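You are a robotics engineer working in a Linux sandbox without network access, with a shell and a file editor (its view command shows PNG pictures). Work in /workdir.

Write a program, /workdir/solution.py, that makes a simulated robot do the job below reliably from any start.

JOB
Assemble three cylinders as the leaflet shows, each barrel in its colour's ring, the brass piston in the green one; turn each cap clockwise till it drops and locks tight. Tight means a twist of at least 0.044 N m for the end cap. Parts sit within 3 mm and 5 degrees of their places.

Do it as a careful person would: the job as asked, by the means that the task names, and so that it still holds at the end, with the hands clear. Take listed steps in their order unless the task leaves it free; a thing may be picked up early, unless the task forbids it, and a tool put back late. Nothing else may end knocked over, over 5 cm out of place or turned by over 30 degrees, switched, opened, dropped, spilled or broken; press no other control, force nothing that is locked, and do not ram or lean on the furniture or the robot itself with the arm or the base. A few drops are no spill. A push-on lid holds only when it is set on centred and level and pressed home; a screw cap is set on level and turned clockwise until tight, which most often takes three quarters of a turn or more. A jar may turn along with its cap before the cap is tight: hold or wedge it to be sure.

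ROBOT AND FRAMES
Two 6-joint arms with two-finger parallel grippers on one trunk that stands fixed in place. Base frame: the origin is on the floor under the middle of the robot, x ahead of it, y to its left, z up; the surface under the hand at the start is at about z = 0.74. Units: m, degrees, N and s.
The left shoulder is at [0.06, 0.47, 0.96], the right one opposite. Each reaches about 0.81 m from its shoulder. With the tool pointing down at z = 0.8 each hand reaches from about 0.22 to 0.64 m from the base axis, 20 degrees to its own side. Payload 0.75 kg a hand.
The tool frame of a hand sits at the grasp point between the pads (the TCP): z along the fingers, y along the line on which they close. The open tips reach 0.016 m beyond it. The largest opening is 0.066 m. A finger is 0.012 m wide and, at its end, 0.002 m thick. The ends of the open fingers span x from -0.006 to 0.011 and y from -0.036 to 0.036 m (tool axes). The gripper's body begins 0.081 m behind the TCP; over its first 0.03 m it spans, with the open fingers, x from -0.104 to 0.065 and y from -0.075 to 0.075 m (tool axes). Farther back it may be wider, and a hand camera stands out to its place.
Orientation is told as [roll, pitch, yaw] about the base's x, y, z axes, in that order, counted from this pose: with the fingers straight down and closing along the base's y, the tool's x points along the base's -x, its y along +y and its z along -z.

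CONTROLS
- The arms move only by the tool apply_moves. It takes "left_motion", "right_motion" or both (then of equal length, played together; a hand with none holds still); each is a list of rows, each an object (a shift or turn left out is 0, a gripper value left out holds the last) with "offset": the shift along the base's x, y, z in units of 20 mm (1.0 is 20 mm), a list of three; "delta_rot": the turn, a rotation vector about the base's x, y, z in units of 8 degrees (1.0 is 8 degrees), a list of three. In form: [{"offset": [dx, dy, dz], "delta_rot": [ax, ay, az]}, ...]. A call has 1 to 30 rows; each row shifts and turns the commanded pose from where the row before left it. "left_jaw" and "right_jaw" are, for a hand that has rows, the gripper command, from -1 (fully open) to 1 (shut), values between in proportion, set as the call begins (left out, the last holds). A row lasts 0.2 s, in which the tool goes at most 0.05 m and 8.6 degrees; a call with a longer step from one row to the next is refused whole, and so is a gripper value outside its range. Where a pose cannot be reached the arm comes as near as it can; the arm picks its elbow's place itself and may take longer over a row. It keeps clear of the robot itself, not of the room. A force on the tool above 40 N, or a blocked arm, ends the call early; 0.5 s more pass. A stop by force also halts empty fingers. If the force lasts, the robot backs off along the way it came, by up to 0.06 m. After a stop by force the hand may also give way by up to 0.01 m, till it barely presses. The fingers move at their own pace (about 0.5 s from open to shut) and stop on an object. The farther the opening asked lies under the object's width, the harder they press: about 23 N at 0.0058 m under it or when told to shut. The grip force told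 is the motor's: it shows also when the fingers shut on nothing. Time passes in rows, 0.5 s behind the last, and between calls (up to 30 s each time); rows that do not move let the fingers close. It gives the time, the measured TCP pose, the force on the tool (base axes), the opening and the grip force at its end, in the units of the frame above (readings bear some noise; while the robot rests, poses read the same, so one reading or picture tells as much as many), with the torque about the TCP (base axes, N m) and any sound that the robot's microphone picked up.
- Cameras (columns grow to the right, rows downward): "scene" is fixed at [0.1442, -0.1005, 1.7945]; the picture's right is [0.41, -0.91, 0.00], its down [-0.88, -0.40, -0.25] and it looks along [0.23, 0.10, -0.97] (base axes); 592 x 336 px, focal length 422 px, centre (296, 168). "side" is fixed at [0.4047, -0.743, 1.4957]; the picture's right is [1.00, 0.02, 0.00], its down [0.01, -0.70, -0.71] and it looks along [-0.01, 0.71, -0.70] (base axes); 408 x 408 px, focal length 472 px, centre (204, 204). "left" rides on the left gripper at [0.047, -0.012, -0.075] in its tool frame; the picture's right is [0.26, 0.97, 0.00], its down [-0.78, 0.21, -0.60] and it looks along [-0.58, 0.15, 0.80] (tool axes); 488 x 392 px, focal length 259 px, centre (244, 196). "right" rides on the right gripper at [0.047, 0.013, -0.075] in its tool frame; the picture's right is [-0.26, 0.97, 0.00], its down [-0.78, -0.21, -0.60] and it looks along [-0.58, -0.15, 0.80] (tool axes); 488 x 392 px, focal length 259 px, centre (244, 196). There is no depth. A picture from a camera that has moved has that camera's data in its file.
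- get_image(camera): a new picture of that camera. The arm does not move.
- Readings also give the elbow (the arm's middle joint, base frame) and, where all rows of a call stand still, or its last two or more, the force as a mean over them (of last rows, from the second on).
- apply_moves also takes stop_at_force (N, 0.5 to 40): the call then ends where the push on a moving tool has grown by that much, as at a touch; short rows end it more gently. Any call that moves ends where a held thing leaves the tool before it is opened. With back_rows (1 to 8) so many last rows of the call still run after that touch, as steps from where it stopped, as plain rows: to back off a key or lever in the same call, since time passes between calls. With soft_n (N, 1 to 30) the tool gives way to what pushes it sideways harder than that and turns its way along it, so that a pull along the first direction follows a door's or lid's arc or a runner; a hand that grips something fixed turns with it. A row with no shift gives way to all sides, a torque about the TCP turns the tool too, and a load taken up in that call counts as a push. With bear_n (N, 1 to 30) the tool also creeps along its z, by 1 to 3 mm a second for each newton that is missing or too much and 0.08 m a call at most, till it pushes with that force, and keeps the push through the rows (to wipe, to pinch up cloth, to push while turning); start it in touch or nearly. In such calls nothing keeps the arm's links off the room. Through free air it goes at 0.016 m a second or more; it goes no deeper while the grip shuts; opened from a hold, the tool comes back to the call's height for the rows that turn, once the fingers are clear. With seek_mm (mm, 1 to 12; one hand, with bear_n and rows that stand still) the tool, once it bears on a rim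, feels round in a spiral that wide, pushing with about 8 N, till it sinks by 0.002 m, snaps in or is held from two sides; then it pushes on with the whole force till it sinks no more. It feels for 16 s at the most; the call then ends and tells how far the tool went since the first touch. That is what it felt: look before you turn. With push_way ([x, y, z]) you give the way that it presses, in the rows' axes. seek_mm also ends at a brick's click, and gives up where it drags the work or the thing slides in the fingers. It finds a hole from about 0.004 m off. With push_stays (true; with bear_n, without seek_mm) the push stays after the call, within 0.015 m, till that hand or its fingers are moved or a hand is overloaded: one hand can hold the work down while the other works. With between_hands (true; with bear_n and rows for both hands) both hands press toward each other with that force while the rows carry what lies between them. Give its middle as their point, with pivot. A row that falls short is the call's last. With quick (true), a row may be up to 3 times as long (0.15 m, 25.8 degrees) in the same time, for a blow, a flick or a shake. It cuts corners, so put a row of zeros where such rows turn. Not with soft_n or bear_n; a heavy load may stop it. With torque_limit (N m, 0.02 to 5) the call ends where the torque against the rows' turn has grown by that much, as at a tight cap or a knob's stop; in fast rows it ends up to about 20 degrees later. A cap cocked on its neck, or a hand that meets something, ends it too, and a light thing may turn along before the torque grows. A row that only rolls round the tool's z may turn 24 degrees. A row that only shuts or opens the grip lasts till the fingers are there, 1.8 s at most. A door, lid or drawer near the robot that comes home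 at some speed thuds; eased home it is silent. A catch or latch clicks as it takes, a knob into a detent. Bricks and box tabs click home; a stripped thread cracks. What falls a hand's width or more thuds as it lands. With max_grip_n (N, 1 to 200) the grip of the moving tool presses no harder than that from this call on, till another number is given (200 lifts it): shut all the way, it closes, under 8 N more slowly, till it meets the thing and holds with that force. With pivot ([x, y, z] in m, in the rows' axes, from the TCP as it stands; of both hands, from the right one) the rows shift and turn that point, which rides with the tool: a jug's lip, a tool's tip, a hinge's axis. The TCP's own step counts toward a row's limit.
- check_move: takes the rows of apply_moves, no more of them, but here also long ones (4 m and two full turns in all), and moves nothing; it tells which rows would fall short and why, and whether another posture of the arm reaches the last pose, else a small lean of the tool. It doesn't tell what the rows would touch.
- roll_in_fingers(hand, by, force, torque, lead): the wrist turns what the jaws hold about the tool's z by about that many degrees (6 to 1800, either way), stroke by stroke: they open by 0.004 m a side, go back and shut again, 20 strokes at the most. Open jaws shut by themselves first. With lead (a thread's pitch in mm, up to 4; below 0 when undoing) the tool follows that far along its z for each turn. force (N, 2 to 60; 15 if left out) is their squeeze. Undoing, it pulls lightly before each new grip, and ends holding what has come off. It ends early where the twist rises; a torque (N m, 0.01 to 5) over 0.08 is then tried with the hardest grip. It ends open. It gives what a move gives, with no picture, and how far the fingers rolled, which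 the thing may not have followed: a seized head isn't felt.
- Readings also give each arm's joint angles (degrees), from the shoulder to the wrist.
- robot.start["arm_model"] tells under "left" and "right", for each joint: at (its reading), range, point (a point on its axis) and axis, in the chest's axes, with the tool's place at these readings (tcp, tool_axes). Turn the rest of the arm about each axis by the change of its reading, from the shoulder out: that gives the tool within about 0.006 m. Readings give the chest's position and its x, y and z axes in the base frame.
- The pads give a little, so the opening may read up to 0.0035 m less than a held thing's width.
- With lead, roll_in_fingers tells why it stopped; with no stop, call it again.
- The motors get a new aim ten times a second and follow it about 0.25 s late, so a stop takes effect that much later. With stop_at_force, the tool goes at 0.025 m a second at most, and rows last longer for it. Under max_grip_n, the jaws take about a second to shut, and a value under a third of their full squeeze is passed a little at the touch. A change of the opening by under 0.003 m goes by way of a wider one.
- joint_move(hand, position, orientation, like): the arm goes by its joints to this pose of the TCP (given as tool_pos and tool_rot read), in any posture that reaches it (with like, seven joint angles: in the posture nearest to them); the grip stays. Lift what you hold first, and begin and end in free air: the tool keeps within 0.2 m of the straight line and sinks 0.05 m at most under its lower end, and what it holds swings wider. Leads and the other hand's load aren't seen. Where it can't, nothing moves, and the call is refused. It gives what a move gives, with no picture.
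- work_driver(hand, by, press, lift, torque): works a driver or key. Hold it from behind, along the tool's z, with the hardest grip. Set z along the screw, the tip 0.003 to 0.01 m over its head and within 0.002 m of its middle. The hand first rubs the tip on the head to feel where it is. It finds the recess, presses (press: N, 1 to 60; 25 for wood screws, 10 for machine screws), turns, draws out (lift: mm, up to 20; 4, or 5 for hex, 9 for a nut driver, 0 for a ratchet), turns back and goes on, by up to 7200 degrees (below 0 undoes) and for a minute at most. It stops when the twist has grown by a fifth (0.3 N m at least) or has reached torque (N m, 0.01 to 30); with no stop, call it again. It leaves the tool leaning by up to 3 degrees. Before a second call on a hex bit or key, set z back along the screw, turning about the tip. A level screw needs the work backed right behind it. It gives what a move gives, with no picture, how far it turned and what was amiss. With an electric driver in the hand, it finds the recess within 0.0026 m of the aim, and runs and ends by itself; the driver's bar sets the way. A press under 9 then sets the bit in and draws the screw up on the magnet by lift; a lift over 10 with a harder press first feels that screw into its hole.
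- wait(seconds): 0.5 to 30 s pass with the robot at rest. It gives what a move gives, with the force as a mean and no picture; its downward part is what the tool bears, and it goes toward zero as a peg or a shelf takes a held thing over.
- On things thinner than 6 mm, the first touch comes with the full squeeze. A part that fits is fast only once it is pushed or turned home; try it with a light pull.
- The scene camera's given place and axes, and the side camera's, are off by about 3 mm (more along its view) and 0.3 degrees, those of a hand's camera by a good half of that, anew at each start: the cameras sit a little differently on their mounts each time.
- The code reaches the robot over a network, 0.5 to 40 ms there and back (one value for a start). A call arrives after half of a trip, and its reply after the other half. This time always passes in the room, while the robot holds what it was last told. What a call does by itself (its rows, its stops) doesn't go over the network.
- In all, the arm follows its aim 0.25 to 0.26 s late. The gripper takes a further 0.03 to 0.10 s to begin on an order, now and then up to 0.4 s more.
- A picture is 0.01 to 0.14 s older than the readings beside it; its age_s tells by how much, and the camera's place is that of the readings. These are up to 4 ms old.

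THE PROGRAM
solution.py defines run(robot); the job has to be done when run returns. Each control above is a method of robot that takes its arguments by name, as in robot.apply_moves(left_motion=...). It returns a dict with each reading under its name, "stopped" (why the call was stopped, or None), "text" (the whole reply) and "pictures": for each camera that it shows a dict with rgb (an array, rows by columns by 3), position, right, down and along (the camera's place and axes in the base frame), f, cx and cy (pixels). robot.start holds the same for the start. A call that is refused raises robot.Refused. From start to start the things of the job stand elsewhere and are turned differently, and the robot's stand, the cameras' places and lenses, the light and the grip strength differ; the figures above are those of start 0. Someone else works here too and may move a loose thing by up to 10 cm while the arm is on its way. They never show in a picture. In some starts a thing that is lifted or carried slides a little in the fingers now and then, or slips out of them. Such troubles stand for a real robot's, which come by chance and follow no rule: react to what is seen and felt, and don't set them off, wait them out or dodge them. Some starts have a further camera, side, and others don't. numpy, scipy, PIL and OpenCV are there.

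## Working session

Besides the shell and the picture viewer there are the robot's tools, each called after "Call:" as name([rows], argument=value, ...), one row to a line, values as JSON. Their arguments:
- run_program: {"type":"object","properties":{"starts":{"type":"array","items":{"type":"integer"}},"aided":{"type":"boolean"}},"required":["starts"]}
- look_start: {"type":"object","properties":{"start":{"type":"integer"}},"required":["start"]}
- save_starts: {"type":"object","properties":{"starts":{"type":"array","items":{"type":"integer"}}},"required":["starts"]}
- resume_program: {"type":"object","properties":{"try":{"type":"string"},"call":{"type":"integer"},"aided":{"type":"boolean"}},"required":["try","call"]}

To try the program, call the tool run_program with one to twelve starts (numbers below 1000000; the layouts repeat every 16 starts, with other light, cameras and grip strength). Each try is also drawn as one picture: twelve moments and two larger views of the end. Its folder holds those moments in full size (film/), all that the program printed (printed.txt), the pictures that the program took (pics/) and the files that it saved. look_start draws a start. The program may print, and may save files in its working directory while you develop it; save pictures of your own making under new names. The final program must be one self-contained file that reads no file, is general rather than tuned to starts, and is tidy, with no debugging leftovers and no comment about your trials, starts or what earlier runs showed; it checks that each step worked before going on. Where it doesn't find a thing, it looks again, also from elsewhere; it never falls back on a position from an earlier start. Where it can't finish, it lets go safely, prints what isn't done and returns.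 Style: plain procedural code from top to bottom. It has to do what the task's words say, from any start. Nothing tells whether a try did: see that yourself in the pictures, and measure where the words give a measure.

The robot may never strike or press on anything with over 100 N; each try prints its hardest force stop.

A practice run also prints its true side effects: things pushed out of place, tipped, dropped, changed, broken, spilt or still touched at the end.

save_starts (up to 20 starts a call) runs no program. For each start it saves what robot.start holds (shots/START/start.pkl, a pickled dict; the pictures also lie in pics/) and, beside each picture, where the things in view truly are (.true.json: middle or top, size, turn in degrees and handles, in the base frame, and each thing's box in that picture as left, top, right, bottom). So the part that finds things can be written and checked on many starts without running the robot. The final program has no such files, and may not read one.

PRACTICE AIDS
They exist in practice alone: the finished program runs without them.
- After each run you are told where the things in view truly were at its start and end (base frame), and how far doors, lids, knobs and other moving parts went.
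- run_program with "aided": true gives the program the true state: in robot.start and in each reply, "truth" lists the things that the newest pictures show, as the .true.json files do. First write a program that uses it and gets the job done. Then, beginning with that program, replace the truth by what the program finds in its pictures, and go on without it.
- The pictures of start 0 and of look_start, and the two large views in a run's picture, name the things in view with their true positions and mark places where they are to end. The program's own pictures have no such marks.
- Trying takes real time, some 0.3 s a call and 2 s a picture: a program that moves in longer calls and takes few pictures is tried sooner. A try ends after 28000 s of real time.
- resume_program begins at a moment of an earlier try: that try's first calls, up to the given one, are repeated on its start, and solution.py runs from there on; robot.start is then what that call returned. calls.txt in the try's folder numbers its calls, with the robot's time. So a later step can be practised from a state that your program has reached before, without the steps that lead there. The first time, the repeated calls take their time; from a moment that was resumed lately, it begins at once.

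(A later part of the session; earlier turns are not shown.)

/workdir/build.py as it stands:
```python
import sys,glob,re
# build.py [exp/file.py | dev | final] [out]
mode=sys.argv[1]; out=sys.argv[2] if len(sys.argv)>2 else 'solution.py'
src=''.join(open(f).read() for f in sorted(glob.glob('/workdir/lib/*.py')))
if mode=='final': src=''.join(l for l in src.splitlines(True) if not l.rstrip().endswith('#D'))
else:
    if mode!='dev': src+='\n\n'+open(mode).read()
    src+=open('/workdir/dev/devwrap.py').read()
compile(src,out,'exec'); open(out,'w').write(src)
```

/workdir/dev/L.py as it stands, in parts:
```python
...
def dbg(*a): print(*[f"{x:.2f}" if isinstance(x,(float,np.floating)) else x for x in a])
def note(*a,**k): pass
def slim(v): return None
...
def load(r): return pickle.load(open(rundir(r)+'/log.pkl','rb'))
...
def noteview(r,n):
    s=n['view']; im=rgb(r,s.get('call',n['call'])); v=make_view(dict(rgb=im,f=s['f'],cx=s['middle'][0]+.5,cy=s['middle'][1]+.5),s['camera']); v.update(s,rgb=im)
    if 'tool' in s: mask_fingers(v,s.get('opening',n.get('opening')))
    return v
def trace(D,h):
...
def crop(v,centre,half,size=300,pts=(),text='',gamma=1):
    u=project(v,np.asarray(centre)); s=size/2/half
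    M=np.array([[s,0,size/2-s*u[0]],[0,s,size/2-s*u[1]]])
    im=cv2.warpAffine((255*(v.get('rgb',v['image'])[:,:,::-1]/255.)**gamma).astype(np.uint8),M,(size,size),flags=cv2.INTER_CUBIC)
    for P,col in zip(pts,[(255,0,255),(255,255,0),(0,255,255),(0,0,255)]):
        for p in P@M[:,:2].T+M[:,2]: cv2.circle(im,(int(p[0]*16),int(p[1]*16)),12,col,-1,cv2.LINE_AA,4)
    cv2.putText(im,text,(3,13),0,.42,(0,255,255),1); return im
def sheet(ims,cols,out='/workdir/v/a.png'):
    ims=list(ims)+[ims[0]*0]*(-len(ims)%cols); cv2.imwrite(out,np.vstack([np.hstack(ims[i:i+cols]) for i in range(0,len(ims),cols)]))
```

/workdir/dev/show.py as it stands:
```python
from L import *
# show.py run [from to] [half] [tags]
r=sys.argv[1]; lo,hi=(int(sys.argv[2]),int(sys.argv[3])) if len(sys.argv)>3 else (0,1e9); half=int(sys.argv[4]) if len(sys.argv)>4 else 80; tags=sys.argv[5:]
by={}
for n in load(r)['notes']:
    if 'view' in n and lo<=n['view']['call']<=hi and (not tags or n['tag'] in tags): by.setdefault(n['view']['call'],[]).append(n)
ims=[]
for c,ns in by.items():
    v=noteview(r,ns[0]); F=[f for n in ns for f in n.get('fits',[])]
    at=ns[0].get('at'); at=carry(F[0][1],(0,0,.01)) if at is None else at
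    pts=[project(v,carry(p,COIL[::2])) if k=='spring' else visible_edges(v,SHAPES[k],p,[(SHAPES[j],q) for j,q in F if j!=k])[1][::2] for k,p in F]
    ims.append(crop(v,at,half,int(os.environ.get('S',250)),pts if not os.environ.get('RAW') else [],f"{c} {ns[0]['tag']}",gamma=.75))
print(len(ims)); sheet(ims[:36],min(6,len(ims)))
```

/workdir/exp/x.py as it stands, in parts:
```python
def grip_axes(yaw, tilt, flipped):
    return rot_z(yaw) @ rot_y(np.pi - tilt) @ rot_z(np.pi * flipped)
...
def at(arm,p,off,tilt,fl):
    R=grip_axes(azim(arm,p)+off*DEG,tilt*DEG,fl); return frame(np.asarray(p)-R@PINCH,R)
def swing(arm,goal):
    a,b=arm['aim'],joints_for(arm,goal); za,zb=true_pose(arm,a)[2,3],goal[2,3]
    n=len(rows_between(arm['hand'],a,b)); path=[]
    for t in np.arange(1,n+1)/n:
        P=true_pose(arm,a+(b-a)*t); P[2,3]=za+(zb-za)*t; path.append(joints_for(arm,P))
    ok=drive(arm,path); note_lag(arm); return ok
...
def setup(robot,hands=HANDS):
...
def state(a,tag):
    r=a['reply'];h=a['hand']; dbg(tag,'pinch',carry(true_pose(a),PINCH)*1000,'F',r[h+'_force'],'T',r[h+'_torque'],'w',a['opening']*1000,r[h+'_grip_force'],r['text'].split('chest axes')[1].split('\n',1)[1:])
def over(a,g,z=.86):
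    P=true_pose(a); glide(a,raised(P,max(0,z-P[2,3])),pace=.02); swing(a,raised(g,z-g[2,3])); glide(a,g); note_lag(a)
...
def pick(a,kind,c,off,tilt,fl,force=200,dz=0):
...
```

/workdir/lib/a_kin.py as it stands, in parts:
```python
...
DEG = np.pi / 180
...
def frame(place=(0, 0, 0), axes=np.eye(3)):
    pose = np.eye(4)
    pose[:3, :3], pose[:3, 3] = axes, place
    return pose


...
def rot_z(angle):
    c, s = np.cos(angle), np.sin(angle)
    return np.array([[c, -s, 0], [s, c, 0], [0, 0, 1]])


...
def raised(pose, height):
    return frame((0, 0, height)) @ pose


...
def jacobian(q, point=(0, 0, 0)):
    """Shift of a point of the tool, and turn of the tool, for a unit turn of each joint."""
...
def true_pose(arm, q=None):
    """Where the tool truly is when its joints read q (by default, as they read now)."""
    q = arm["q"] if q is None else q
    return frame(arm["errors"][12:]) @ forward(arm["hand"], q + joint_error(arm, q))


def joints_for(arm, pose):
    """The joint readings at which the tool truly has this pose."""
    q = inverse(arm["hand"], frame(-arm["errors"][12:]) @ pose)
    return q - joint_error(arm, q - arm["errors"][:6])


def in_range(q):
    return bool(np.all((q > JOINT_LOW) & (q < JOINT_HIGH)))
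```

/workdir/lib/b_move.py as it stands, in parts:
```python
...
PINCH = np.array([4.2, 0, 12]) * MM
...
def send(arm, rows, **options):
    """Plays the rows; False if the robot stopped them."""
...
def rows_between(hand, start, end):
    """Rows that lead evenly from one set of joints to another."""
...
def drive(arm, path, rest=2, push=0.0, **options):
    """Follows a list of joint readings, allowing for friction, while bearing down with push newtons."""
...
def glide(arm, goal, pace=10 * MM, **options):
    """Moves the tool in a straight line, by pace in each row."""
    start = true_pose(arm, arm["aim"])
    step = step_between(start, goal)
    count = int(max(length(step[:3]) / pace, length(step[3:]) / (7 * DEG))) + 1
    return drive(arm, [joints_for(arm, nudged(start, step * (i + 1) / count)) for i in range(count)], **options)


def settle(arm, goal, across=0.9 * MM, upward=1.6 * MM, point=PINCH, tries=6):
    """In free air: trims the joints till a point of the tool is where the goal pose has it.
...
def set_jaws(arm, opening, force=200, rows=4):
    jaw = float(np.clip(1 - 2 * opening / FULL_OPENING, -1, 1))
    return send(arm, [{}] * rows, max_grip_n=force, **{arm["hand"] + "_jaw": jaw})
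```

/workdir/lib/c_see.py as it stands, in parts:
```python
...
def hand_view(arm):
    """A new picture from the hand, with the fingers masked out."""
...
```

Call:
run_program(starts=[0], aided=true)

```text
start 0: the program ran to its end; ended at 218 s after 177 calls; force stops 0; side effects: none; picture: runs/009_start0/film.png
truly, at the start (base frame, m): wide-bore barrel middle [0.414, 0.263, 0.752], turned 66.0 degrees; large piston middle [0.331, -0.089, 0.751], turned -131.0 degrees; coil spring middle [0.522, -0.215, 0.748], turned 28.0 degrees; narrow-bore barrel middle [0.373, 0.155, 0.752], turned 6.0 degrees; small piston middle [0.389, -0.115, 0.751], turned -68.0 degrees; coil spring middle [0.65, -0.359, 0.748], turned 99.0 degrees; wide-bore barrel middle [0.388, 0.06, 0.752], turned 67.0 degrees; large piston middle [0.544, -0.128, 0.751], turned 85.0 degrees; coil spring middle [0.563, -0.186, 0.748], turned -47.0 degrees; end cap middle [0.398, -0.223, 0.764], turned -102.0 degrees; end cap middle [0.386, -0.28, 0.764], turned -67.0 degrees; end cap middle [0.374, -0.337, 0.764], turned -32.0 degrees; red tape gun middle [0.459, 0.419, 0.769], turned 10.0 degrees; cap stand middle [0.386, -0.28, 0.752], turned -102.0 degrees
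truly, at the end (base frame, m): wide-bore barrel middle [0.414, 0.263, 0.752], turned 66.0 degrees; large piston middle [0.469, -0.16, 0.767], turned -136.0 degrees; coil spring middle [0.522, -0.215, 0.748], turned 28.0 degrees; narrow-bore barrel middle [0.373, 0.155, 0.752], turned 6.0 degrees; small piston middle [0.389, -0.115, 0.751], turned -68.0 degrees; coil spring middle [0.65, -0.359, 0.748], turned 99.0 degrees; wide-bore barrel middle [0.47, -0.16, 0.766], turned 30.0 degrees; large piston middle [0.544, -0.128, 0.751], turned 85.0 degrees; coil spring middle [0.468, -0.16, 0.769], turned -55.0 degrees; end cap middle [0.472, -0.156, 0.783], turned 79.0 degrees; end cap middle [0.385, -0.281, 0.764], turned -66.0 degrees; end cap middle [0.374, -0.337, 0.764], turned -31.0 degrees; cap stand middle [0.385, -0.28, 0.752], turned -101.0 degrees; small parts tray middle [0.52, -0.325, 0.744], turned -90.0 degrees; leaflet middle [0.735, -0.088, 0.873], turned -92.0 degrees; red tape gun middle [0.459, 0.419, 0.769], turned 10.0 degrees
truly, parts that move: brown carton back bottom flap turns from 90 (shut) to 0 (open) degrees: 0 at the start, 0 to 0 on the way, 0 at the end; brown carton right wall turns from 90 (shut) to 0 (open) degrees: 2 at the start, 2 to 2 on the way, 2 at the end; brown carton back wall turns from 90 (shut) to 0 (open) degrees: 178 at the start, 178 to 178 on the way, 178 at the end
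calls 177 real 122 cpu 3
```

```bash
cd /workdir; tail -n +10 runs/009_start0/dbg.txt | sed 's/  */ /g'; cd dev; python3 show.py 009_start0
```

```text
[17] errors [-0.23 -0.09 0.18 0.85 -0.72 2.23 0. -0.42 -0.35 1.26 3.84 -0. ] [-6.69 -0.06 2.3 ]
[23] pick white barrel 0.96 [-2.1 -0.75 1.68]
[25] pick white barrel 0.90 [0.22 0.01 0.14]
[32] at grip True 7 [-0.11 0.65 0.25 -0.14 0.32 -0.24]
[33] closed pinch [383. 61.75 761.74] F [-0.8, -2.2, 2.4] T [0.1, 0.03, -0.03] w 39.10 23.00 []
[35] held 0.78 [ 0.08 -0.31 -0.1 0.01 -0.3 0. ] lean 0.91 barrel [0.385, 0.058, 0.78] yaw 68.0 tilt 1
[39] held 0.77 [ 0.22 0.02 0.37 -0.03 0.97 -0.01] lean 1.79 barrel [0.47, -0.159, 0.803] yaw 47.0 tilt 1
[39] jig 0.94 [ 0.31 0.24 -0.08]
[41] held 0.79 [-0.61 -0.09 0.16 0.06 -1.1 0.03] lean 1.62 barrel [0.468, -0.16, 0.778] yaw 46.0 tilt 1
[41] jig 0.88 [0.04 0.07 0.45]
[42] above 1 [-0.05 0.21 3.28]
[43] down [ 1.6 0.4 -0.98]
[45] wiggle 1 [-0.55 -0.38 -7.58]
[45] in pinch [ 466.06 -159.43 775.62] F [1.7, 1.9, 1.8] T [-0.06, 0.01, -0.02] w 38.90 22.50 []
[46] held 0.81 [-0.15 0.04 -0.18 -0.03 -0.3 -0.02] lean 0.50 barrel [0.469, -0.161, 0.767] yaw 46.0 tilt 1
[49] result barrel [0.47, -0.16, 0.766] yaw 46.0 tilt 0
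[54] pick red piston 0.87 [-1.42 0.03 0.08]
[56] pick red piston 0.89 [ 0.36 -0. 0.48]
[59] at grip True 3 [ 0.05 0.75 -0.88 0.07 0.08 0.06]
[60] closed pinch [326.77 -86.12 758.7 ] F [-0.9, -1.2, 1.7] T [0.03, -0.03, 0.03] w 6.70 23.20 []
[62] held 1.00 [-0.12 -0.53 0.46 0.05 -0.3 0.02] lean 0.65 piston [0.329, -0.089, 0.784] yaw -131.0 tilt 1
[66] held 0.88 [-0.2 -0.04 0.47 -0.13 -0.54 -0.05] lean 0.12 piston [0.47, -0.159, 0.816] yaw -148.0 tilt 1
[66] jig 0.93 [-0.44 0.45 -0.01]
[66] barrel 0.96 [-0.15 -0.55 -0. ]
[68] held 0.81 [ 0.06 0.03 -0.12 -0.06 -0.01 -0.02] lean 0.18 piston [0.469, -0.161, 0.795] yaw -148.0 tilt 1
[68] jig 0.92 [0.51 0.51 0.26]
[68] barrel 0.84 [-0.17 -0.57 -0. ]
[70] above 2 [ 0.15 -0.56 5.95]
[71] down [ 4.55 0.62 -1.69]
[73] wiggle 1 [ 5.58 1.78 -1.72]
[74] wiggle 2 [ 5.79 2.16 -1.83]
[75] wiggle 3 [ 6.33 2.3 -2.23]
[75] in pinch [ 471.87 -157.74 795.01] F [-0.2, -0.3, 10.0] T [0.0, -0.05, 0.0] w 6.70 22.40 []
[76] held 0.81 [-0.86 -0.14 -0.65 0.14 -1.42 0.06] lean 0.74 piston [0.475, -0.159, 0.788] yaw -149.0 tilt 1
[79] result piston [0.471, -0.161, 0.767] yaw -121.0 tilt 0
[84] pick spring 0.88 [-1.51 -0.27 0.75]
[86] pick spring 0.86 [ 0.64 -0.29 1.44]
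[94] at grip True 8 [0.86 0.07 1.06 0. 0.03 0.03]
[95] closed pinch [ 558.29 -185.15 755.27] F [-1.8, -1.2, 1.1] T [0.0, -0.06, -0.02] w 14.70 6.80 []
[97] held 0.91 [ 0.44 0.15 -2.88 40.09 -0.24 -110.63] lean 1.52 spring [0.56, -0.188, 0.776] yaw -47.0 tilt 1
[101] held 0.58 [ 1.4 0.4 -3.01 0.44 -0.99 -1.17] lean 0.42 spring [0.471, -0.159, 0.812] yaw -39.0 tilt 1
[101] jig 0.92 [-0.35 0.61 -0.12]
[101] barrel 0.82 [ 0.31 -0.12 0. ]
[103] held 0.41 [ -1.26 -0.09 4.3 6.84 3.22 -17.15] lean 2.78 spring [0.472, -0.159, 0.786] yaw -40.0 tilt 2
[103] jig 0.86 [ 0.19 -0.22 0.46]
[103] barrel 0.76 [ 0.37 -0.22 0. ]
[107] above 4 [-0.03 0.08 4.28]
[108] down [ 0.67 0.54 -4.5 ]
[108] in pinch [ 466.3 -157.94 786.83] F [-0.9, 0.0, 3.4] T [-0.02, 0.05, 0.01] w 14.70 7.10 []
[109] held 0.52 [ -1.31 0.47 3.59 9.94 0.54 -30.86] lean 0.30 spring [0.47, -0.159, 0.78] yaw -39.0 tilt 1
[112] result spring [0.468, -0.161, 0.769] yaw -40.0 tilt 0
[117] pick cap 0.88 [-1.17 -0.97 1.28]
[119] pick cap 0.87 [-0.22 0.07 0.63]
[120] at grip True 1 [ 0.25 -0.2 -0.1 0.05 -0.04 0.04]
[121] closed pinch [ 393.66 -222.31 770.74] F [0.0, -0.5, 3.9] T [0.02, 0.09, -0.03] w 39.10 23.30 []
[123] held 0.87 [ 0.47 -0.21 0.03 0.75 0.33 -0.14] lean 0.44 cap [0.394, -0.224, 0.796] yaw -101.0 tilt 1
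[127] held 0.79 [-0.25 -0.09 0.46 0.2 -0.59 -0.03] lean 0.55 cap [0.471, -0.159, 0.806] yaw -101.0 tilt 0
[127] jig 0.90 [-0.07 0.51 0.55]
[127] barrel 0.72 [-0.67 -0.05 0.01]
[129] held 0.80 [-0.14 0. 0.15 -0.06 -0.42 0.01] lean 0.71 cap [0.471, -0.16, 0.789] yaw -101.0 tilt 1
[129] jig 0.91 [ 0.59 -0.14 0.09]
[129] barrel 0.65 [-0.21 0.42 0.01]
[132] above 3 [ 0.32 -0.19 4.38]
[133] down [2.59 2.13 0.5 ]
[135] wiggle 1 [3.29 2.4 0.12]
[136] wiggle 2 [3.72 2.59 0.12]
[137] wiggle 3 [4.51 3.93 0.23]
[137] in pinch [ 469.84 -154.73 789.96] F [-2.4, -1.3, 8.5] T [-0.04, -0.06, -0.04] w 39.10 23.20 []
[138] held 0.79 [-0.03 0.07 -0.21 0.06 -1.28 -0.01] lean 2.16 cap [0.474, -0.156, 0.783] yaw -102.0 tilt 2
[139] turn 10 pinch [ 469.53 -154.94 789.87] F [3.6, 1.9, 6.7] T [-0.04, -0.05, 0.04] w 39.10 22.90 []
[140] cap [0.474, -0.156, 0.783] yaw -111.0 tilt 2 barrel [0.47, -0.16, 0.766] yaw 45.0 tilt 0
[141] turn 20 pinch [ 469.27 -155.03 789.93] F [3.0, 1.9, 7.1] T [0.0, 0.06, 0.04] w 39.10 23.20 []
[142] cap [0.474, -0.156, 0.783] yaw -121.0 tilt 2 barrel [0.47, -0.16, 0.766] yaw 45.0 tilt 0
[143] turn 30 pinch [ 468.02 -155.48 789.81] F [2.5, 1.0, 7.6] T [0.04, 0.08, 0.06] w 39.10 22.90 []
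[144] cap [0.473, -0.156, 0.783] yaw -131.0 tilt 2 barrel [0.47, -0.16, 0.766] yaw 45.0 tilt 0
[145] turn 40 pinch [ 467.23 -155.22 789.75] F [2.4, 2.3, 8.1] T [0.1, 0.15, 0.07] w 39.10 23.20 []
[146] cap [0.472, -0.156, 0.783] yaw -141.0 tilt 2 barrel [0.47, -0.159, 0.766] yaw 45.0 tilt 0
[147] turn 50 pinch [ 466.24 -155.46 789.59] F [0.3, 0.6, 7.7] T [0.06, 0.15, 0.06] w 39.10 22.60 []
[148] cap [0.471, -0.157, 0.783] yaw -151.0 tilt 2 barrel [0.47, -0.159, 0.766] yaw 45.0 tilt 0
[149] turn 60 pinch [ 466.35 -155.97 789.6 ] F [-3.8, -3.5, 10.7] T [0.14, 0.09, 0.05] w 39.10 23.10 []
[150] cap [0.471, -0.157, 0.783] yaw -161.0 tilt 1 barrel [0.47, -0.16, 0.766] yaw 45.0 tilt 0
[151] turn 70 pinch [ 466.69 -155.95 789.3 ] F [-4.7, -3.7, 11.6] T [0.07, 0.07, 0.07] w 39.10 22.90 []
[152] cap [0.472, -0.157, 0.782] yaw -171.0 tilt 1 barrel [0.47, -0.159, 0.766] yaw 43.0 tilt 1
[153] turn 80 pinch [ 467.09 -154.89 789.02] F [-3.1, -2.0, 12.9] T [0.08, 0.07, 0.06] w 39.10 23.10 []
[154] cap [0.472, -0.156, 0.783] yaw 179.0 tilt 1 barrel [0.47, -0.16, 0.766] yaw 42.0 tilt 0
[155] turn 90 pinch [ 466.75 -154.53 788.99] F [-2.8, -0.5, 11.6] T [0.01, 0.07, 0.04] w 39.10 23.00 []
[156] cap [0.471, -0.156, 0.783] yaw 169.0 tilt 1 barrel [0.47, -0.16, 0.766] yaw 42.0 tilt 0
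[157] turn 100 pinch [ 466.91 -154.45 789.21] F [-3.1, -2.4, 11.3] T [0.09, -0.03, 0.08] w 39.10 23.00 []
[158] cap [0.472, -0.156, 0.783] yaw 159.0 tilt 2 barrel [0.47, -0.16, 0.766] yaw 42.0 tilt 0
[159] turn 110 pinch [ 466.86 -154.31 789.19] F [-1.6, -1.9, 10.8] T [0.06, 0.05, 0.07] w 39.10 23.00 []
[160] cap [0.472, -0.156, 0.783] yaw 149.0 tilt 1 barrel [0.47, -0.16, 0.766] yaw 42.0 tilt 0
[161] turn 120 pinch [ 467.29 -154.08 789.19] F [-2.4, -0.8, 10.2] T [0.04, 0.06, 0.04] w 39.10 23.20 []
[162] cap [0.472, -0.156, 0.783] yaw 139.0 tilt 2 barrel [0.47, -0.16, 0.766] yaw 42.0 tilt 0
[163] turn 130 pinch [ 467.1 -154.02 789.01] F [-3.7, -3.1, 11.2] T [0.11, 0.06, 0.09] w 39.10 22.90 []
[164] cap [0.472, -0.156, 0.783] yaw 129.0 tilt 2 barrel [0.47, -0.16, 0.766] yaw 42.0 tilt 0
[165] turn 140 pinch [ 467.27 -153.84 789.01] F [-3.8, -2.0, 10.6] T [0.05, -0.04, 0.04] w 39.10 23.10 []
[166] cap [0.472, -0.156, 0.783] yaw 119.0 tilt 2 barrel [0.47, -0.16, 0.766] yaw 42.0 tilt 0
[167] turn 150 pinch [ 467.04 -153.97 788.68] F [-1.7, 0.0, 11.4] T [-0.01, 0.0, 0.06] w 39.10 22.70 []
[168] cap [0.472, -0.156, 0.782] yaw 109.0 tilt 2 barrel [0.47, -0.16, 0.766] yaw 42.0 tilt 0
[169] turn 160 pinch [ 466.7 -154.19 788.4 ] F [-3.9, -3.1, 10.6] T [0.04, -0.03, 0.06] w 39.10 23.40 []
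[170] cap [0.472, -0.156, 0.782] yaw 99.0 tilt 3 barrel [0.47, -0.16, 0.766] yaw 42.0 tilt 0
[171] turn 170 pinch [ 467.03 -154.27 788.28] F [-3.7, -1.8, 11.0] T [0.03, -0.16, 0.08] w 39.10 22.50 []
[172] cap [0.472, -0.156, 0.782] yaw 89.0 tilt 3 barrel [0.47, -0.16, 0.766] yaw 37.0 tilt 0
[173] turn 180 pinch [ 467.9 -154.37 788.37] F [-2.5, -2.2, 9.9] T [-0.03, -0.08, 0.08] w 39.10 22.80 []
[174] cap [0.473, -0.156, 0.782] yaw 79.0 tilt 3 barrel [0.47, -0.16, 0.766] yaw 30.0 tilt 0
45
```

```bash
cd /workdir/dev; python3 show.py 009_start0 35 142 75
```

```text
27
```

View /workdir/v/a.png

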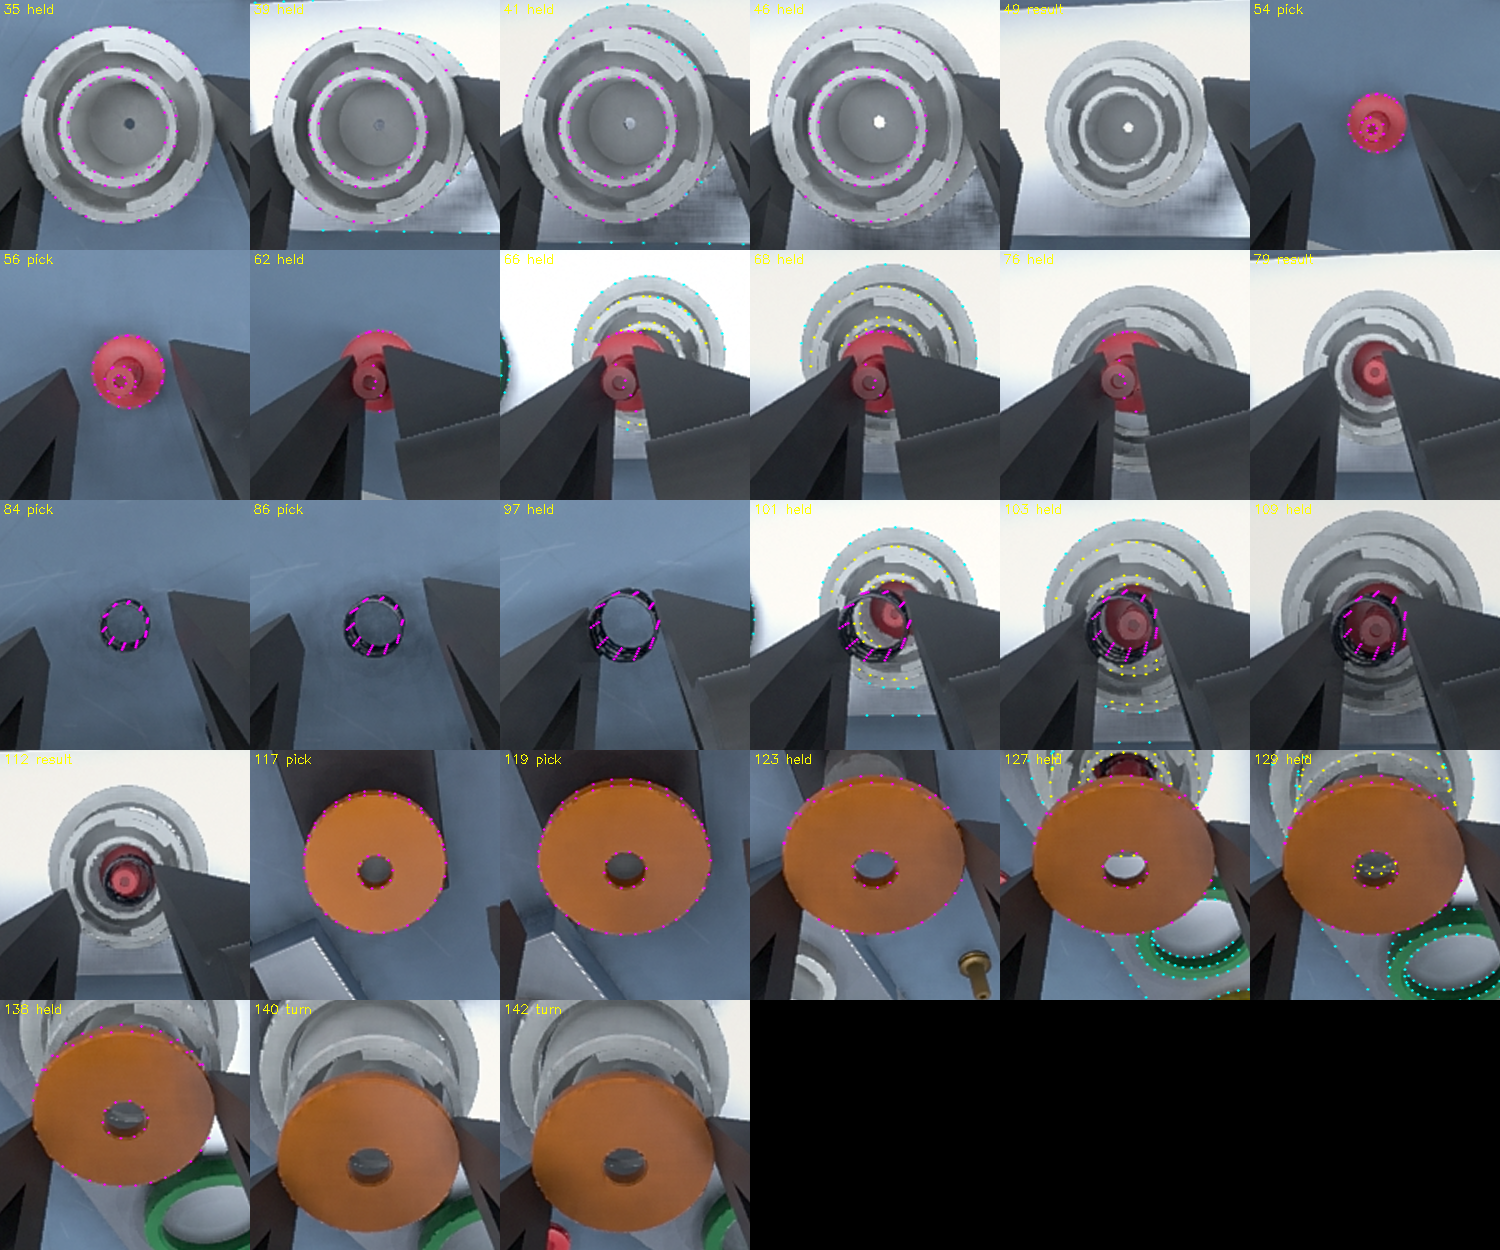

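```bash
cd /workdir/dev; python3 - <<'E'
from L import *
for run,h,lo in(('007_start0','right',0),('007_start0','left',0),('008_start0','right',0),('009_start0','right',0)):
    T=trace(load(run),h); d=np.array([t['q']-t['c'] for t in T]); tau=np.array([t['tau'] for t in T])
    print(run,h,'K',np.array([np.polyfit(d[:,j],tau[:,j],1)[0] for j in range(6)]),'corr',np.array([np.corrcoef(d[:,j],tau[:,j])[0,1] for j in range(6)]))
for t in T:
    if 69<t['i']<76 or 131<t['i']<152: print(t['i'],(t['q']-t['c'])/DEG,t['tau'],jacobian(t['q'],PINCH)[2])
E
cd ..; cat exp/e2.py > exp/x.py; cat >> exp/x.py <<'E'
def run(robot):
    arms,jig,truth=setup(robot); a=arms['right']; b=arms['left']
    # stiffness: press the closed fingers on the mat
    set_jaws(a,0); g=at(a,(.30,-.18,.7462),-60,30,0); over(a,raised(g,.02)); settle(a,raised(g,.02)); glide(a,g,pace=.002)
    for f in(0,1,2,3,4,5):
        drive(a,[a['aim']],push=f); state(a,'push %g'%f); v=hand_view(a)
    c0=a['command']
    for j,amp in((0,1.5),(3,3),(4,2),(5,5),(2,1)):
        for s in(.5,1,0,-.5,-1,0):
            c=c0+np.eye(6)[j]*amp*s*DEG; r=rows_between('right',a['command'],c); a['command']=c; send(a,r+[{}]*3)
    drive(a,[a['aim']]*3,push=[3,1,0])
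    pick(a,'cap',(.395,-.221,.76),0,10,0)
    glide(a,raised(true_pose(a),.12),pace=.03)
    R=grip_axes(90*DEG,90*DEG,0); swing(a,frame((.30,0.03,.97),R)); C=true_pose(a)@a['held']; dbg('cap at',C[:3,3],a['q']/DEG)
    for yaw,el,d in((-90,15,.16),(-90,15,.125),(-90,45,.125),(-90,75,.13),(-60,30,.125)):
        look=rot_z(yaw*DEG)@np.array([np.cos(el*DEG),0,-np.sin(el*DEG)])
        R=grip_axes(yaw*DEG,(90-el-40)*DEG,0); g=frame(C[:3,3]-d*look-R@b['mount'][:3,3],R); dbg(joints_for(b,g)/DEG)
        if el>70:
            R=grip_axes(-90*DEG,35*DEG,0); look=rot_z(-90*DEG)@np.array([1,0,-.26]); swing(b,frame(C[:3,3]-.15*look-R@b['mount'][:3,3],R))
            swing(a,frame((.30,0.03,.97),grip_axes(90*DEG,40*DEG,0))); C=true_pose(a)@a['held']
        elif in_range(joints_for(b,g)) and yaw==-90: swing(b,g)
        v=hand_view(b); note('under',view=slim(v),fits=[],at=C[:3,3],C=C)
E
python3 build.py exp/x.py
```

```text
007_start0 right K [18.99 34.59 72.51  1.57 -0.72  0.14] corr [ 0.2   0.74  0.64  0.2  -0.01  0.04]
007_start0 left K [21.78 35.27 62.68  0.92  4.28  0.75] corr [0.3  0.73 0.63 0.12 0.05 0.23]
008_start0 right K [53.47 42.21 81.08  0.32 35.18  0.95] corr [0.14 0.52 0.21 0.02 0.56 0.16]
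009_start0 right K [ 22.92 114.87  89.73   7.79  14.91   2.33] corr [0.22 0.78 0.56 0.31 0.16 0.4 ]
70 [ 0.24  0.54  0.11  0.26  0.15 -0.25] [-0.77 -0.15 -0.05 -0.19  0.07 -0.02] [ 0.   -0.51 -0.3  -0.03 -0.06  0.  ]
71 [ 0.09 -0.2   0.08 -0.16  0.43 -0.23] [-0.8  -4.29 -1.   -0.26  0.49  0.03] [ 0.   -0.52 -0.3  -0.03 -0.06  0.  ]
72 [ 0.04 -0.56 -0.15 -0.45 -0.32  0.18] [-0.31 -6.06 -3.09 -0.44 -0.38 -0.01] [ 0.   -0.52 -0.3  -0.03 -0.06  0.  ]
73 [ 0.04  0.13 -0.16 -0.44 -0.33 -0.01] [ 0.11 -3.71 -2.56 -0.26 -0.71 -0.02] [ 0.   -0.52 -0.3  -0.03 -0.06  0.  ]
74 [ 0.1  -0.01 -0.06 -0.57 -0.2   0.17] [ 0.06 -3.5  -1.56 -0.18 -0.15 -0.  ] [ 0.   -0.52 -0.3  -0.03 -0.06  0.  ]
75 [-0.01 -0.09 -0.24 -0.14 -0.12 -0.08] [-0.06 -5.1  -2.87 -0.3  -0.5  -0.  ] [ 0.   -0.52 -0.3  -0.03 -0.06  0.  ]
132 [-0.24  0.47  0.85 -0.3  -0.04 -0.17] [-0.12 -0.18  0.4  -0.08  0.33  0.01] [ 0.   -0.51 -0.27  0.02 -0.01  0.  ]
133 [ 0.16  0.04  1.06 -0.4   0.02  0.07] [ 0.16 -1.95  0.32  0.06  0.89  0.02] [ 0.   -0.52 -0.28  0.02 -0.02  0.  ]
134 [-0.02 -0.29  0.74  0.13 -0.07 -0.26] [ 0.41 -3.17 -0.5   0.18  0.81  0.02] [ 0.   -0.52 -0.28  0.02 -0.02  0.  ]
135 [ 0.07 -0.15  0.85  0.01 -0.51  0.05] [ 0.43 -3.02 -1.18  0.21  0.26 -0.02] [ 0.   -0.52 -0.28  0.02 -0.02  0.  ]
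136 [ 0.09 -0.3   0.75 -0.18 -0.51  0.14] [ 0.29 -3.62 -1.4   0.14  0.23 -0.04] [ 0.   -0.52 -0.28  0.02 -0.02  0.  ]
137 [ 0.11 -0.1   0.35 -0.04 -0.36  0.07] [ 0.18 -4.01 -1.44  0.15  0.36  0.03] [ 0.   -0.52 -0.28  0.02 -0.02  0.  ]
139 [-0.3   0.37  0.07  0.45 -0.65 -0.67] [-0.31 -4.16 -3.33  0.01 -0.98 -0.05] [ 0.   -0.52 -0.28  0.02 -0.02 -0.  ]
141 [-0.21  0.37  0.03  0.11 -0.57 -0.17] [-0.12 -4.23 -3.22  0.1  -0.84 -0.03] [ 0.   -0.52 -0.28  0.01 -0.03 -0.  ]
143 [-0.27  0.26  0.27  0.37 -0.56 -0.41] [-0.31 -4.33 -3.05  0.02 -0.7  -0.04] [ 0.   -0.52 -0.28  0.01 -0.03  0.  ]
145 [-0.17  0.28  0.2   0.2  -0.34 -0.5 ] [ 0.27 -4.69 -3.43  0.21 -0.84 -0.04] [ 0.   -0.52 -0.28  0.   -0.03  0.  ]
147 [-0.24  0.22  0.34  0.5  -0.28 -0.76] [ 0.21 -4.01 -2.32  0.13 -0.28 -0.04] [ 0.   -0.52 -0.28 -0.   -0.03  0.  ]
149 [-0.25 -0.72  0.84  0.31 -0.37 -0.44] [-0.21 -4.72 -1.2   0.01  0.67 -0.02] [ 0.   -0.52 -0.28 -0.01 -0.03  0.  ]
151 [-0.24 -0.66  0.79  0.15 -0.39 -0.55] [ 0.01 -5.03 -1.13 -0.04  0.85 -0.06] [ 0.   -0.52 -0.28 -0.01 -0.03 -0.  ]
```

Call:
run_program(starts=[0], aided=true)

```text
start 0: the program ran to its end; ended at 143 s after 104 calls; force stops 1, the hardest at 43 N; side effects: w cap yellow is still touched; picture: runs/010_start0/film.png
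truly, at the start (base frame, m): wide-bore barrel middle [0.414, 0.263, 0.752], turned 66.0 degrees; large piston middle [0.331, -0.089, 0.751], turned -131.0 degrees; coil spring middle [0.522, -0.215, 0.748], turned 28.0 degrees; narrow-bore barrel middle [0.373, 0.155, 0.752], turned 6.0 degrees; small piston middle [0.389, -0.115, 0.751], turned -68.0 degrees; coil spring middle [0.65, -0.359, 0.748], turned 99.0 degrees; wide-bore barrel middle [0.388, 0.06, 0.752], turned 67.0 degrees; large piston middle [0.544, -0.128, 0.751], turned 85.0 degrees; coil spring middle [0.563, -0.186, 0.748], turned -47.0 degrees; end cap middle [0.398, -0.223, 0.764], turned -102.0 degrees; end cap middle [0.386, -0.28, 0.764], turned -67.0 degrees; end cap middle [0.374, -0.337, 0.764], turned -32.0 degrees; red tape gun middle [0.459, 0.419, 0.769], turned 10.0 degrees; cap stand middle [0.386, -0.28, 0.752], turned -102.0 degrees
truly, at the end (base frame, m): wide-bore barrel middle [0.414, 0.263, 0.752], turned 66.0 degrees; large piston middle [0.331, -0.089, 0.751], turned -131.0 degrees; coil spring middle [0.522, -0.215, 0.748], turned 28.0 degrees; narrow-bore barrel middle [0.373, 0.155, 0.752], turned 6.0 degrees; small piston middle [0.389, -0.115, 0.751], turned -68.0 degrees; coil spring middle [0.65, -0.359, 0.748], turned 99.0 degrees; wide-bore barrel middle [0.388, 0.06, 0.752], turned 67.0 degrees; large piston middle [0.544, -0.128, 0.751], turned 85.0 degrees; coil spring middle [0.563, -0.186, 0.748], turned -47.0 degrees; end cap middle [0.302, 0.033, 0.941], turned -44.0 degrees; end cap middle [0.386, -0.28, 0.764], turned -67.0 degrees; end cap middle [0.374, -0.337, 0.764], turned -32.0 degrees; cap stand middle [0.386, -0.28, 0.752], turned -102.0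 degrees; red tape gun middle [0.459, 0.419, 0.769], turned 10.0 degrees
truly, parts that move: brown carton back bottom flap turns from 90 (shut) to 0 (open) degrees: 0 at the start, 0 to 0 on the way, 0 at the end; brown carton right wall turns from 90 (shut) to 0 (open) degrees: 2 at the start, 2 to 2 on the way, 2 at the end; brown carton back wall turns from 90 (shut) to 0 (open) degrees: 178 at the start, 178 to 178 on the way, 178 at the end
calls 104 real 55 cpu 2
```

```bash
cd /workdir; rm -f v/a.png; tail -n +17 runs/010_start0/dbg.txt | sed 's/  */ /g'; cd dev; S=350 python3 show.py 010_start0 0 999 60 under;  python3 - <<'E'
from L import *
for t in trace(load('010_start0'),'right'):
    if 36<t['i']<84: print(t['i'],(t['q']-t['c'])/DEG,t['tau'])
E
```

```text
[30] errors [-0.22 -0.04 0.17 0.8 -0.78 2.32 0. -0.37 -0.15 1.12 2.29 0. ] [-6.72 0.03 3.16]
[38] push 0 pinch [ 299.49 -179.79 748.94] F [-4.7, -3.2, 8.7] T [-0.06, 0.12, 0.04] w 0.00 18.30 []
[40] push 1 pinch [ 299.63 -179.88 748.91] F [-4.7, -3.0, 13.7] T [-0.03, 0.17, -0.01] w 0.00 18.20 []
[42] push 2 pinch [ 299.64 -179.9 748.91] F [-3.0, -3.1, 16.0] T [-0.06, 0.01, -0.04] w 0.00 18.20 []
[44] push 3 pinch [ 299.64 -179.89 748.81] F [-5.6, -3.8, 20.7] T [-0.19, 0.15, -0.04] w 0.00 18.00 []
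[46] push 4 pinch [ 299.64 -179.88 748.81] F [-3.4, -4.1, 23.0] T [-0.09, 0.0, 0.04] w 0.00 17.70 []
[48] push 5 pinch [ 299.63 -179.87 748.81] F [-2.8, -4.8, 23.2] T [0.06, 0.06, 0.05] w 0.00 17.60 []
[66] STOPPED stopped in row 3 (right hand): the force on the tool passed its limit at 43 N (the readings are from after the stop); the commanded pose is now the measured one
[86] pick cap 0.88 [-2. -1.2 1.9]
[88] pick cap 0.89 [-0.14 0.02 -0.04]
[89] at grip True 1 [ 0.51 0.39 -0.07 0.04 -0.01 -0.06]
[90] closed pinch [ 393.38 -222. 771.01] F [0.7, 0.4, 4.1] T [0.0, 0.01, 0.0] w 38.50 22.40 ['stops so far: 1, the hardest at 43 N']
[92] held 0.73 [ 0.02 -0.16 0.3 -0.1 0.12 0.02] lean 0.50 cap [0.395, -0.225, 0.796] yaw -102.0 tilt 0
[94] cap at [0.3 0.05 0.97] [ 50.68 28.14 111.03 131.31 60.59 -153.08]
[94] [-43.98 3.15 111.32 -33.21 44.4 69.04]
[96] [-47.76 8.04 106.8 -32.12 42.14 65.32]
[98] [-56.46 19.59 79.41 -0.58 75.76 36.42]
[100] [-63.04 44.69 36.8 15.3 119.31 33.75]
[103] [-60.88 11.33 100.76 2.59 46.81 1.3 ]
5
37 [ 0.2   0.16  0.06  0.86  0.19 -0.95] [ 0.52 -2.39  0.31  0.11  0.69 -0.02]
38 [ 0.2   0.16  0.06  0.83  0.2  -0.88] [ 0.62 -2.1   0.76  0.19  0.73 -0.08]
40 [ 0.28 -0.05 -0.02  0.34  0.49 -0.15] [ 0.62 -3.98 -0.18  0.01  0.98 -0.02]
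42 [ 0.27 -0.33 -0.12  0.18  0.63 -0.47] [ 0.07 -4.99 -0.88 -0.29  1.37  0.  ]
44 [ 0.26 -0.6  -0.17 -0.16  0.72 -0.18] [ 0.65 -6.19 -0.75 -0.21  1.63 -0.08]
46 [ 0.29 -0.85 -0.28 -0.38  0.94  0.05] [ 0.02 -7.32 -1.58 -0.62  1.94 -0.08]
48 [ 0.24 -1.12 -0.47 -0.2   1.12 -0.27] [-0.32 -7.43 -1.56 -0.59  1.96 -0.02]
50 [-0.53 -1.11 -0.53 -0.02  1.15 -0.47] [-1.2  -7.22 -1.56 -0.76  2.25 -0.04]
51 [-1.04 -1.01 -0.43 -0.83  1.4   0.34] [-1.26 -8.09 -1.85 -0.75  2.72  0.05]
52 [ 0.44 -1.01 -0.44 -0.82  1.37  0.33] [ 0.53 -9.15 -2.91 -0.88  1.93 -0.09]
53 [ 1.1  -1.08 -0.37 -0.82  1.18  0.33] [ 0.81 -8.78 -1.82 -0.5   2.04 -0.05]
54 [ 1.59 -1.26 -0.27 -0.41  0.71  0.14] [ 1.16 -8.46 -2.   -0.51  1.56 -0.07]
55 [ 0.06 -1.25 -0.29 -0.34  0.72  0.04] [ 0.15 -8.59 -1.63 -0.49  2.19 -0.01]
56 [-0.09 -1.25 -0.57 -0.69  0.83 -0.25] [ 0.1  -8.86 -2.67 -0.85  1.88 -0.1 ]
57 [-0.18 -1.28 -0.67 -1.61  0.85 -0.07] [-0.77 -9.3  -3.78 -1.35  2.04 -0.12]
58 [ 0.13 -1.23 -0.33 -0.31  0.81  0.24] [ 0.17 -7.47 -1.69 -0.43  1.75  0.05]
59 [ 0.33 -1.18 -0.09 -0.01  0.8   0.35] [ 0.82 -7.73 -1.32 -0.18  1.82  0.08]
60 [ 0.63 -1.09  0.15  0.06  0.91  0.25] [ 1.13 -7.6   0.27  0.12  2.11 -0.06]
61 [ 0.28 -1.11 -0.42 -0.51  1.08 -0.47] [-0.27 -8.67 -1.79 -0.74  2.33 -0.09]
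62 [ 0.48 -1.02 -0.43 -0.89  0.39  0.37] [ 0.71 -8.03 -2.76 -0.71  1.38 -0.06]
63 [ 0.51 -1.   -0.45 -0.9  -0.52  0.35] [ 0.73 -7.14 -3.71 -0.88  0.71  0.03]
64 [ 0.49 -0.98 -0.46 -0.92  1.42  0.35] [ 0.21 -8.78 -1.19 -0.56  2.52 -0.13]
65 [ 0.24 -1.18 -0.25 -0.91  1.83  0.36] [  0.08 -10.1   -1.39  -0.58   2.98  -0.13]
66 [ 0.34 -1.21 -0.34 -1.14  2.62  0.53] [ 0.27 -0.02 -0.33 -0.04 -0.24 -0.  ]
67 [ 0.11  1.12  0.19  0.52  0.04 -0.27] [-0.24 -0.07  0.11 -0.01  0.1   0.02]
68 [ 0.38 -1.25 -0.29 -0.76  0.54  0.2 ] [ 0.91 -7.24 -2.93 -0.66  1.   -0.01]
69 [ 0.37 -1.24 -0.29 -0.69  0.61 -0.36] [ 0.67 -8.19 -3.21 -0.89  1.34 -0.12]
70 [ 0.3  -1.28 -0.29 -0.42  0.6  -0.56] [-0.07 -7.39 -2.31 -0.85  1.62 -0.15]
71 [ 0.33 -1.27 -0.31 -0.51  0.57  0.65] [ 0.65 -7.36 -3.09 -0.62  1.08  0.08]
72 [ 0.33 -1.22 -0.36 -0.4   0.5  -0.05] [ 0.26 -7.13 -2.6  -0.71  1.24  0.  ]
73 [ 0.33 -1.21 -0.38 -0.42  0.48  0.65] [ 0.25 -7.41 -2.66 -0.56  1.25  0.11]
74 [ 0.36 -1.19 -0.35 -0.51  0.6  -0.26] [ 0.74 -8.28 -2.69 -0.71  1.51 -0.07]
75 [ 0.39 -1.2  -0.8  -0.65  0.61 -0.07] [ 0.26 -8.14 -4.2  -1.02  1.12  0.09]
76 [ 0.37 -1.29 -1.05 -1.19  0.32  0.15] [ 0.18 -8.6  -5.9  -1.39  0.63  0.13]
77 [ 0.43 -1.22 -0.17 -1.12  0.5   0.14] [ 0.46 -8.2  -2.73 -0.84  1.57 -0.12]
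78 [ 0.44 -1.14  0.1  -0.5   0.77 -0.04] [ 0.21 -7.6  -1.33 -0.48  1.85 -0.09]
79 [ 0.37 -1.1   0.37  0.19  0.92 -0.47] [ 0.33 -6.89  0.58 -0.02  2.3  -0.12]
80 [ 0.45 -1.11 -0.49 -0.3   0.89 -0.04] [ 0.35 -8.23 -2.68 -0.69  1.71  0.02]
81 [0.11 1.15 0.23 0.33 0.1  0.15] [-0.13  0.37  0.16 -0.   -0.05 -0.01]
82 [ 0.17  1.07  0.24  0.26 -0.12  0.14] [-0.3   0.35  0.06 -0.05 -0.01 -0.01]
83 [-0.04  1.21  0.73  0.32 -0.03  0.06] [-0.21  0.7   0.56  0.13  0.04  0.04]
```

View /workdir/v/a.png

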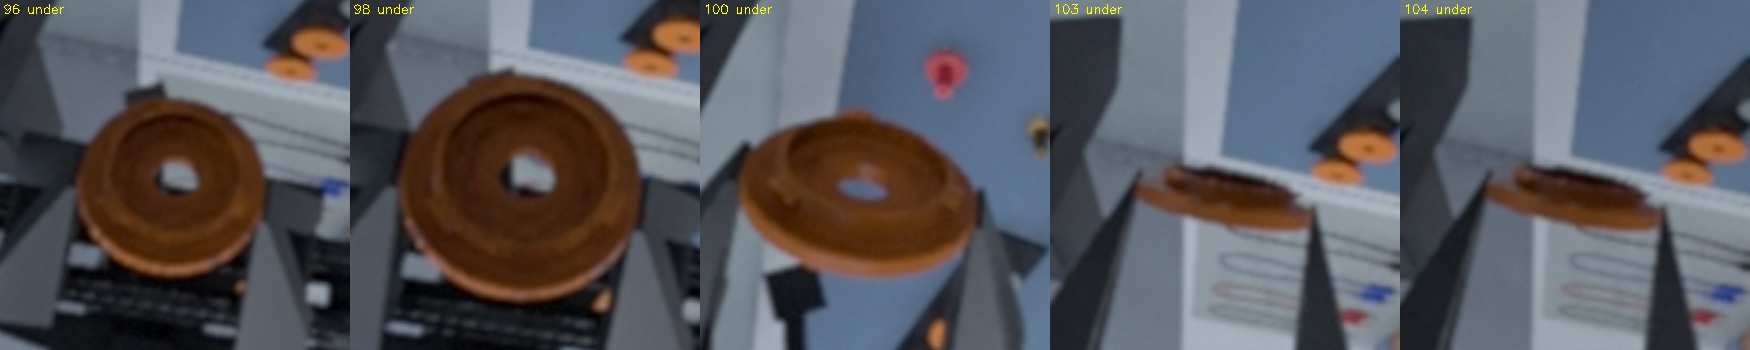

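```bash
cd /workdir/dev; rm -f ../v/a.png; python3 - <<'E'
from L import *
r='010_start0'; ims=[]
for n,off in zip([n for n in load(r)['notes'] if n['tag']=='under'][1:4],[(0,0),(-5,7),(0,5)]):
    v=noteview(r,n); v['middle']=v['middle']+off; v['rgb']=np.clip(v['rgb'][:,:,[0,0,0]]*1.0*2.6-v['rgb'][:,:,[2,2,2]]*1.5-20,0,255)
    ims.append(crop(v,n['at'],46,560))
sheet(ims,3)
E
```

```text
(no output)
```

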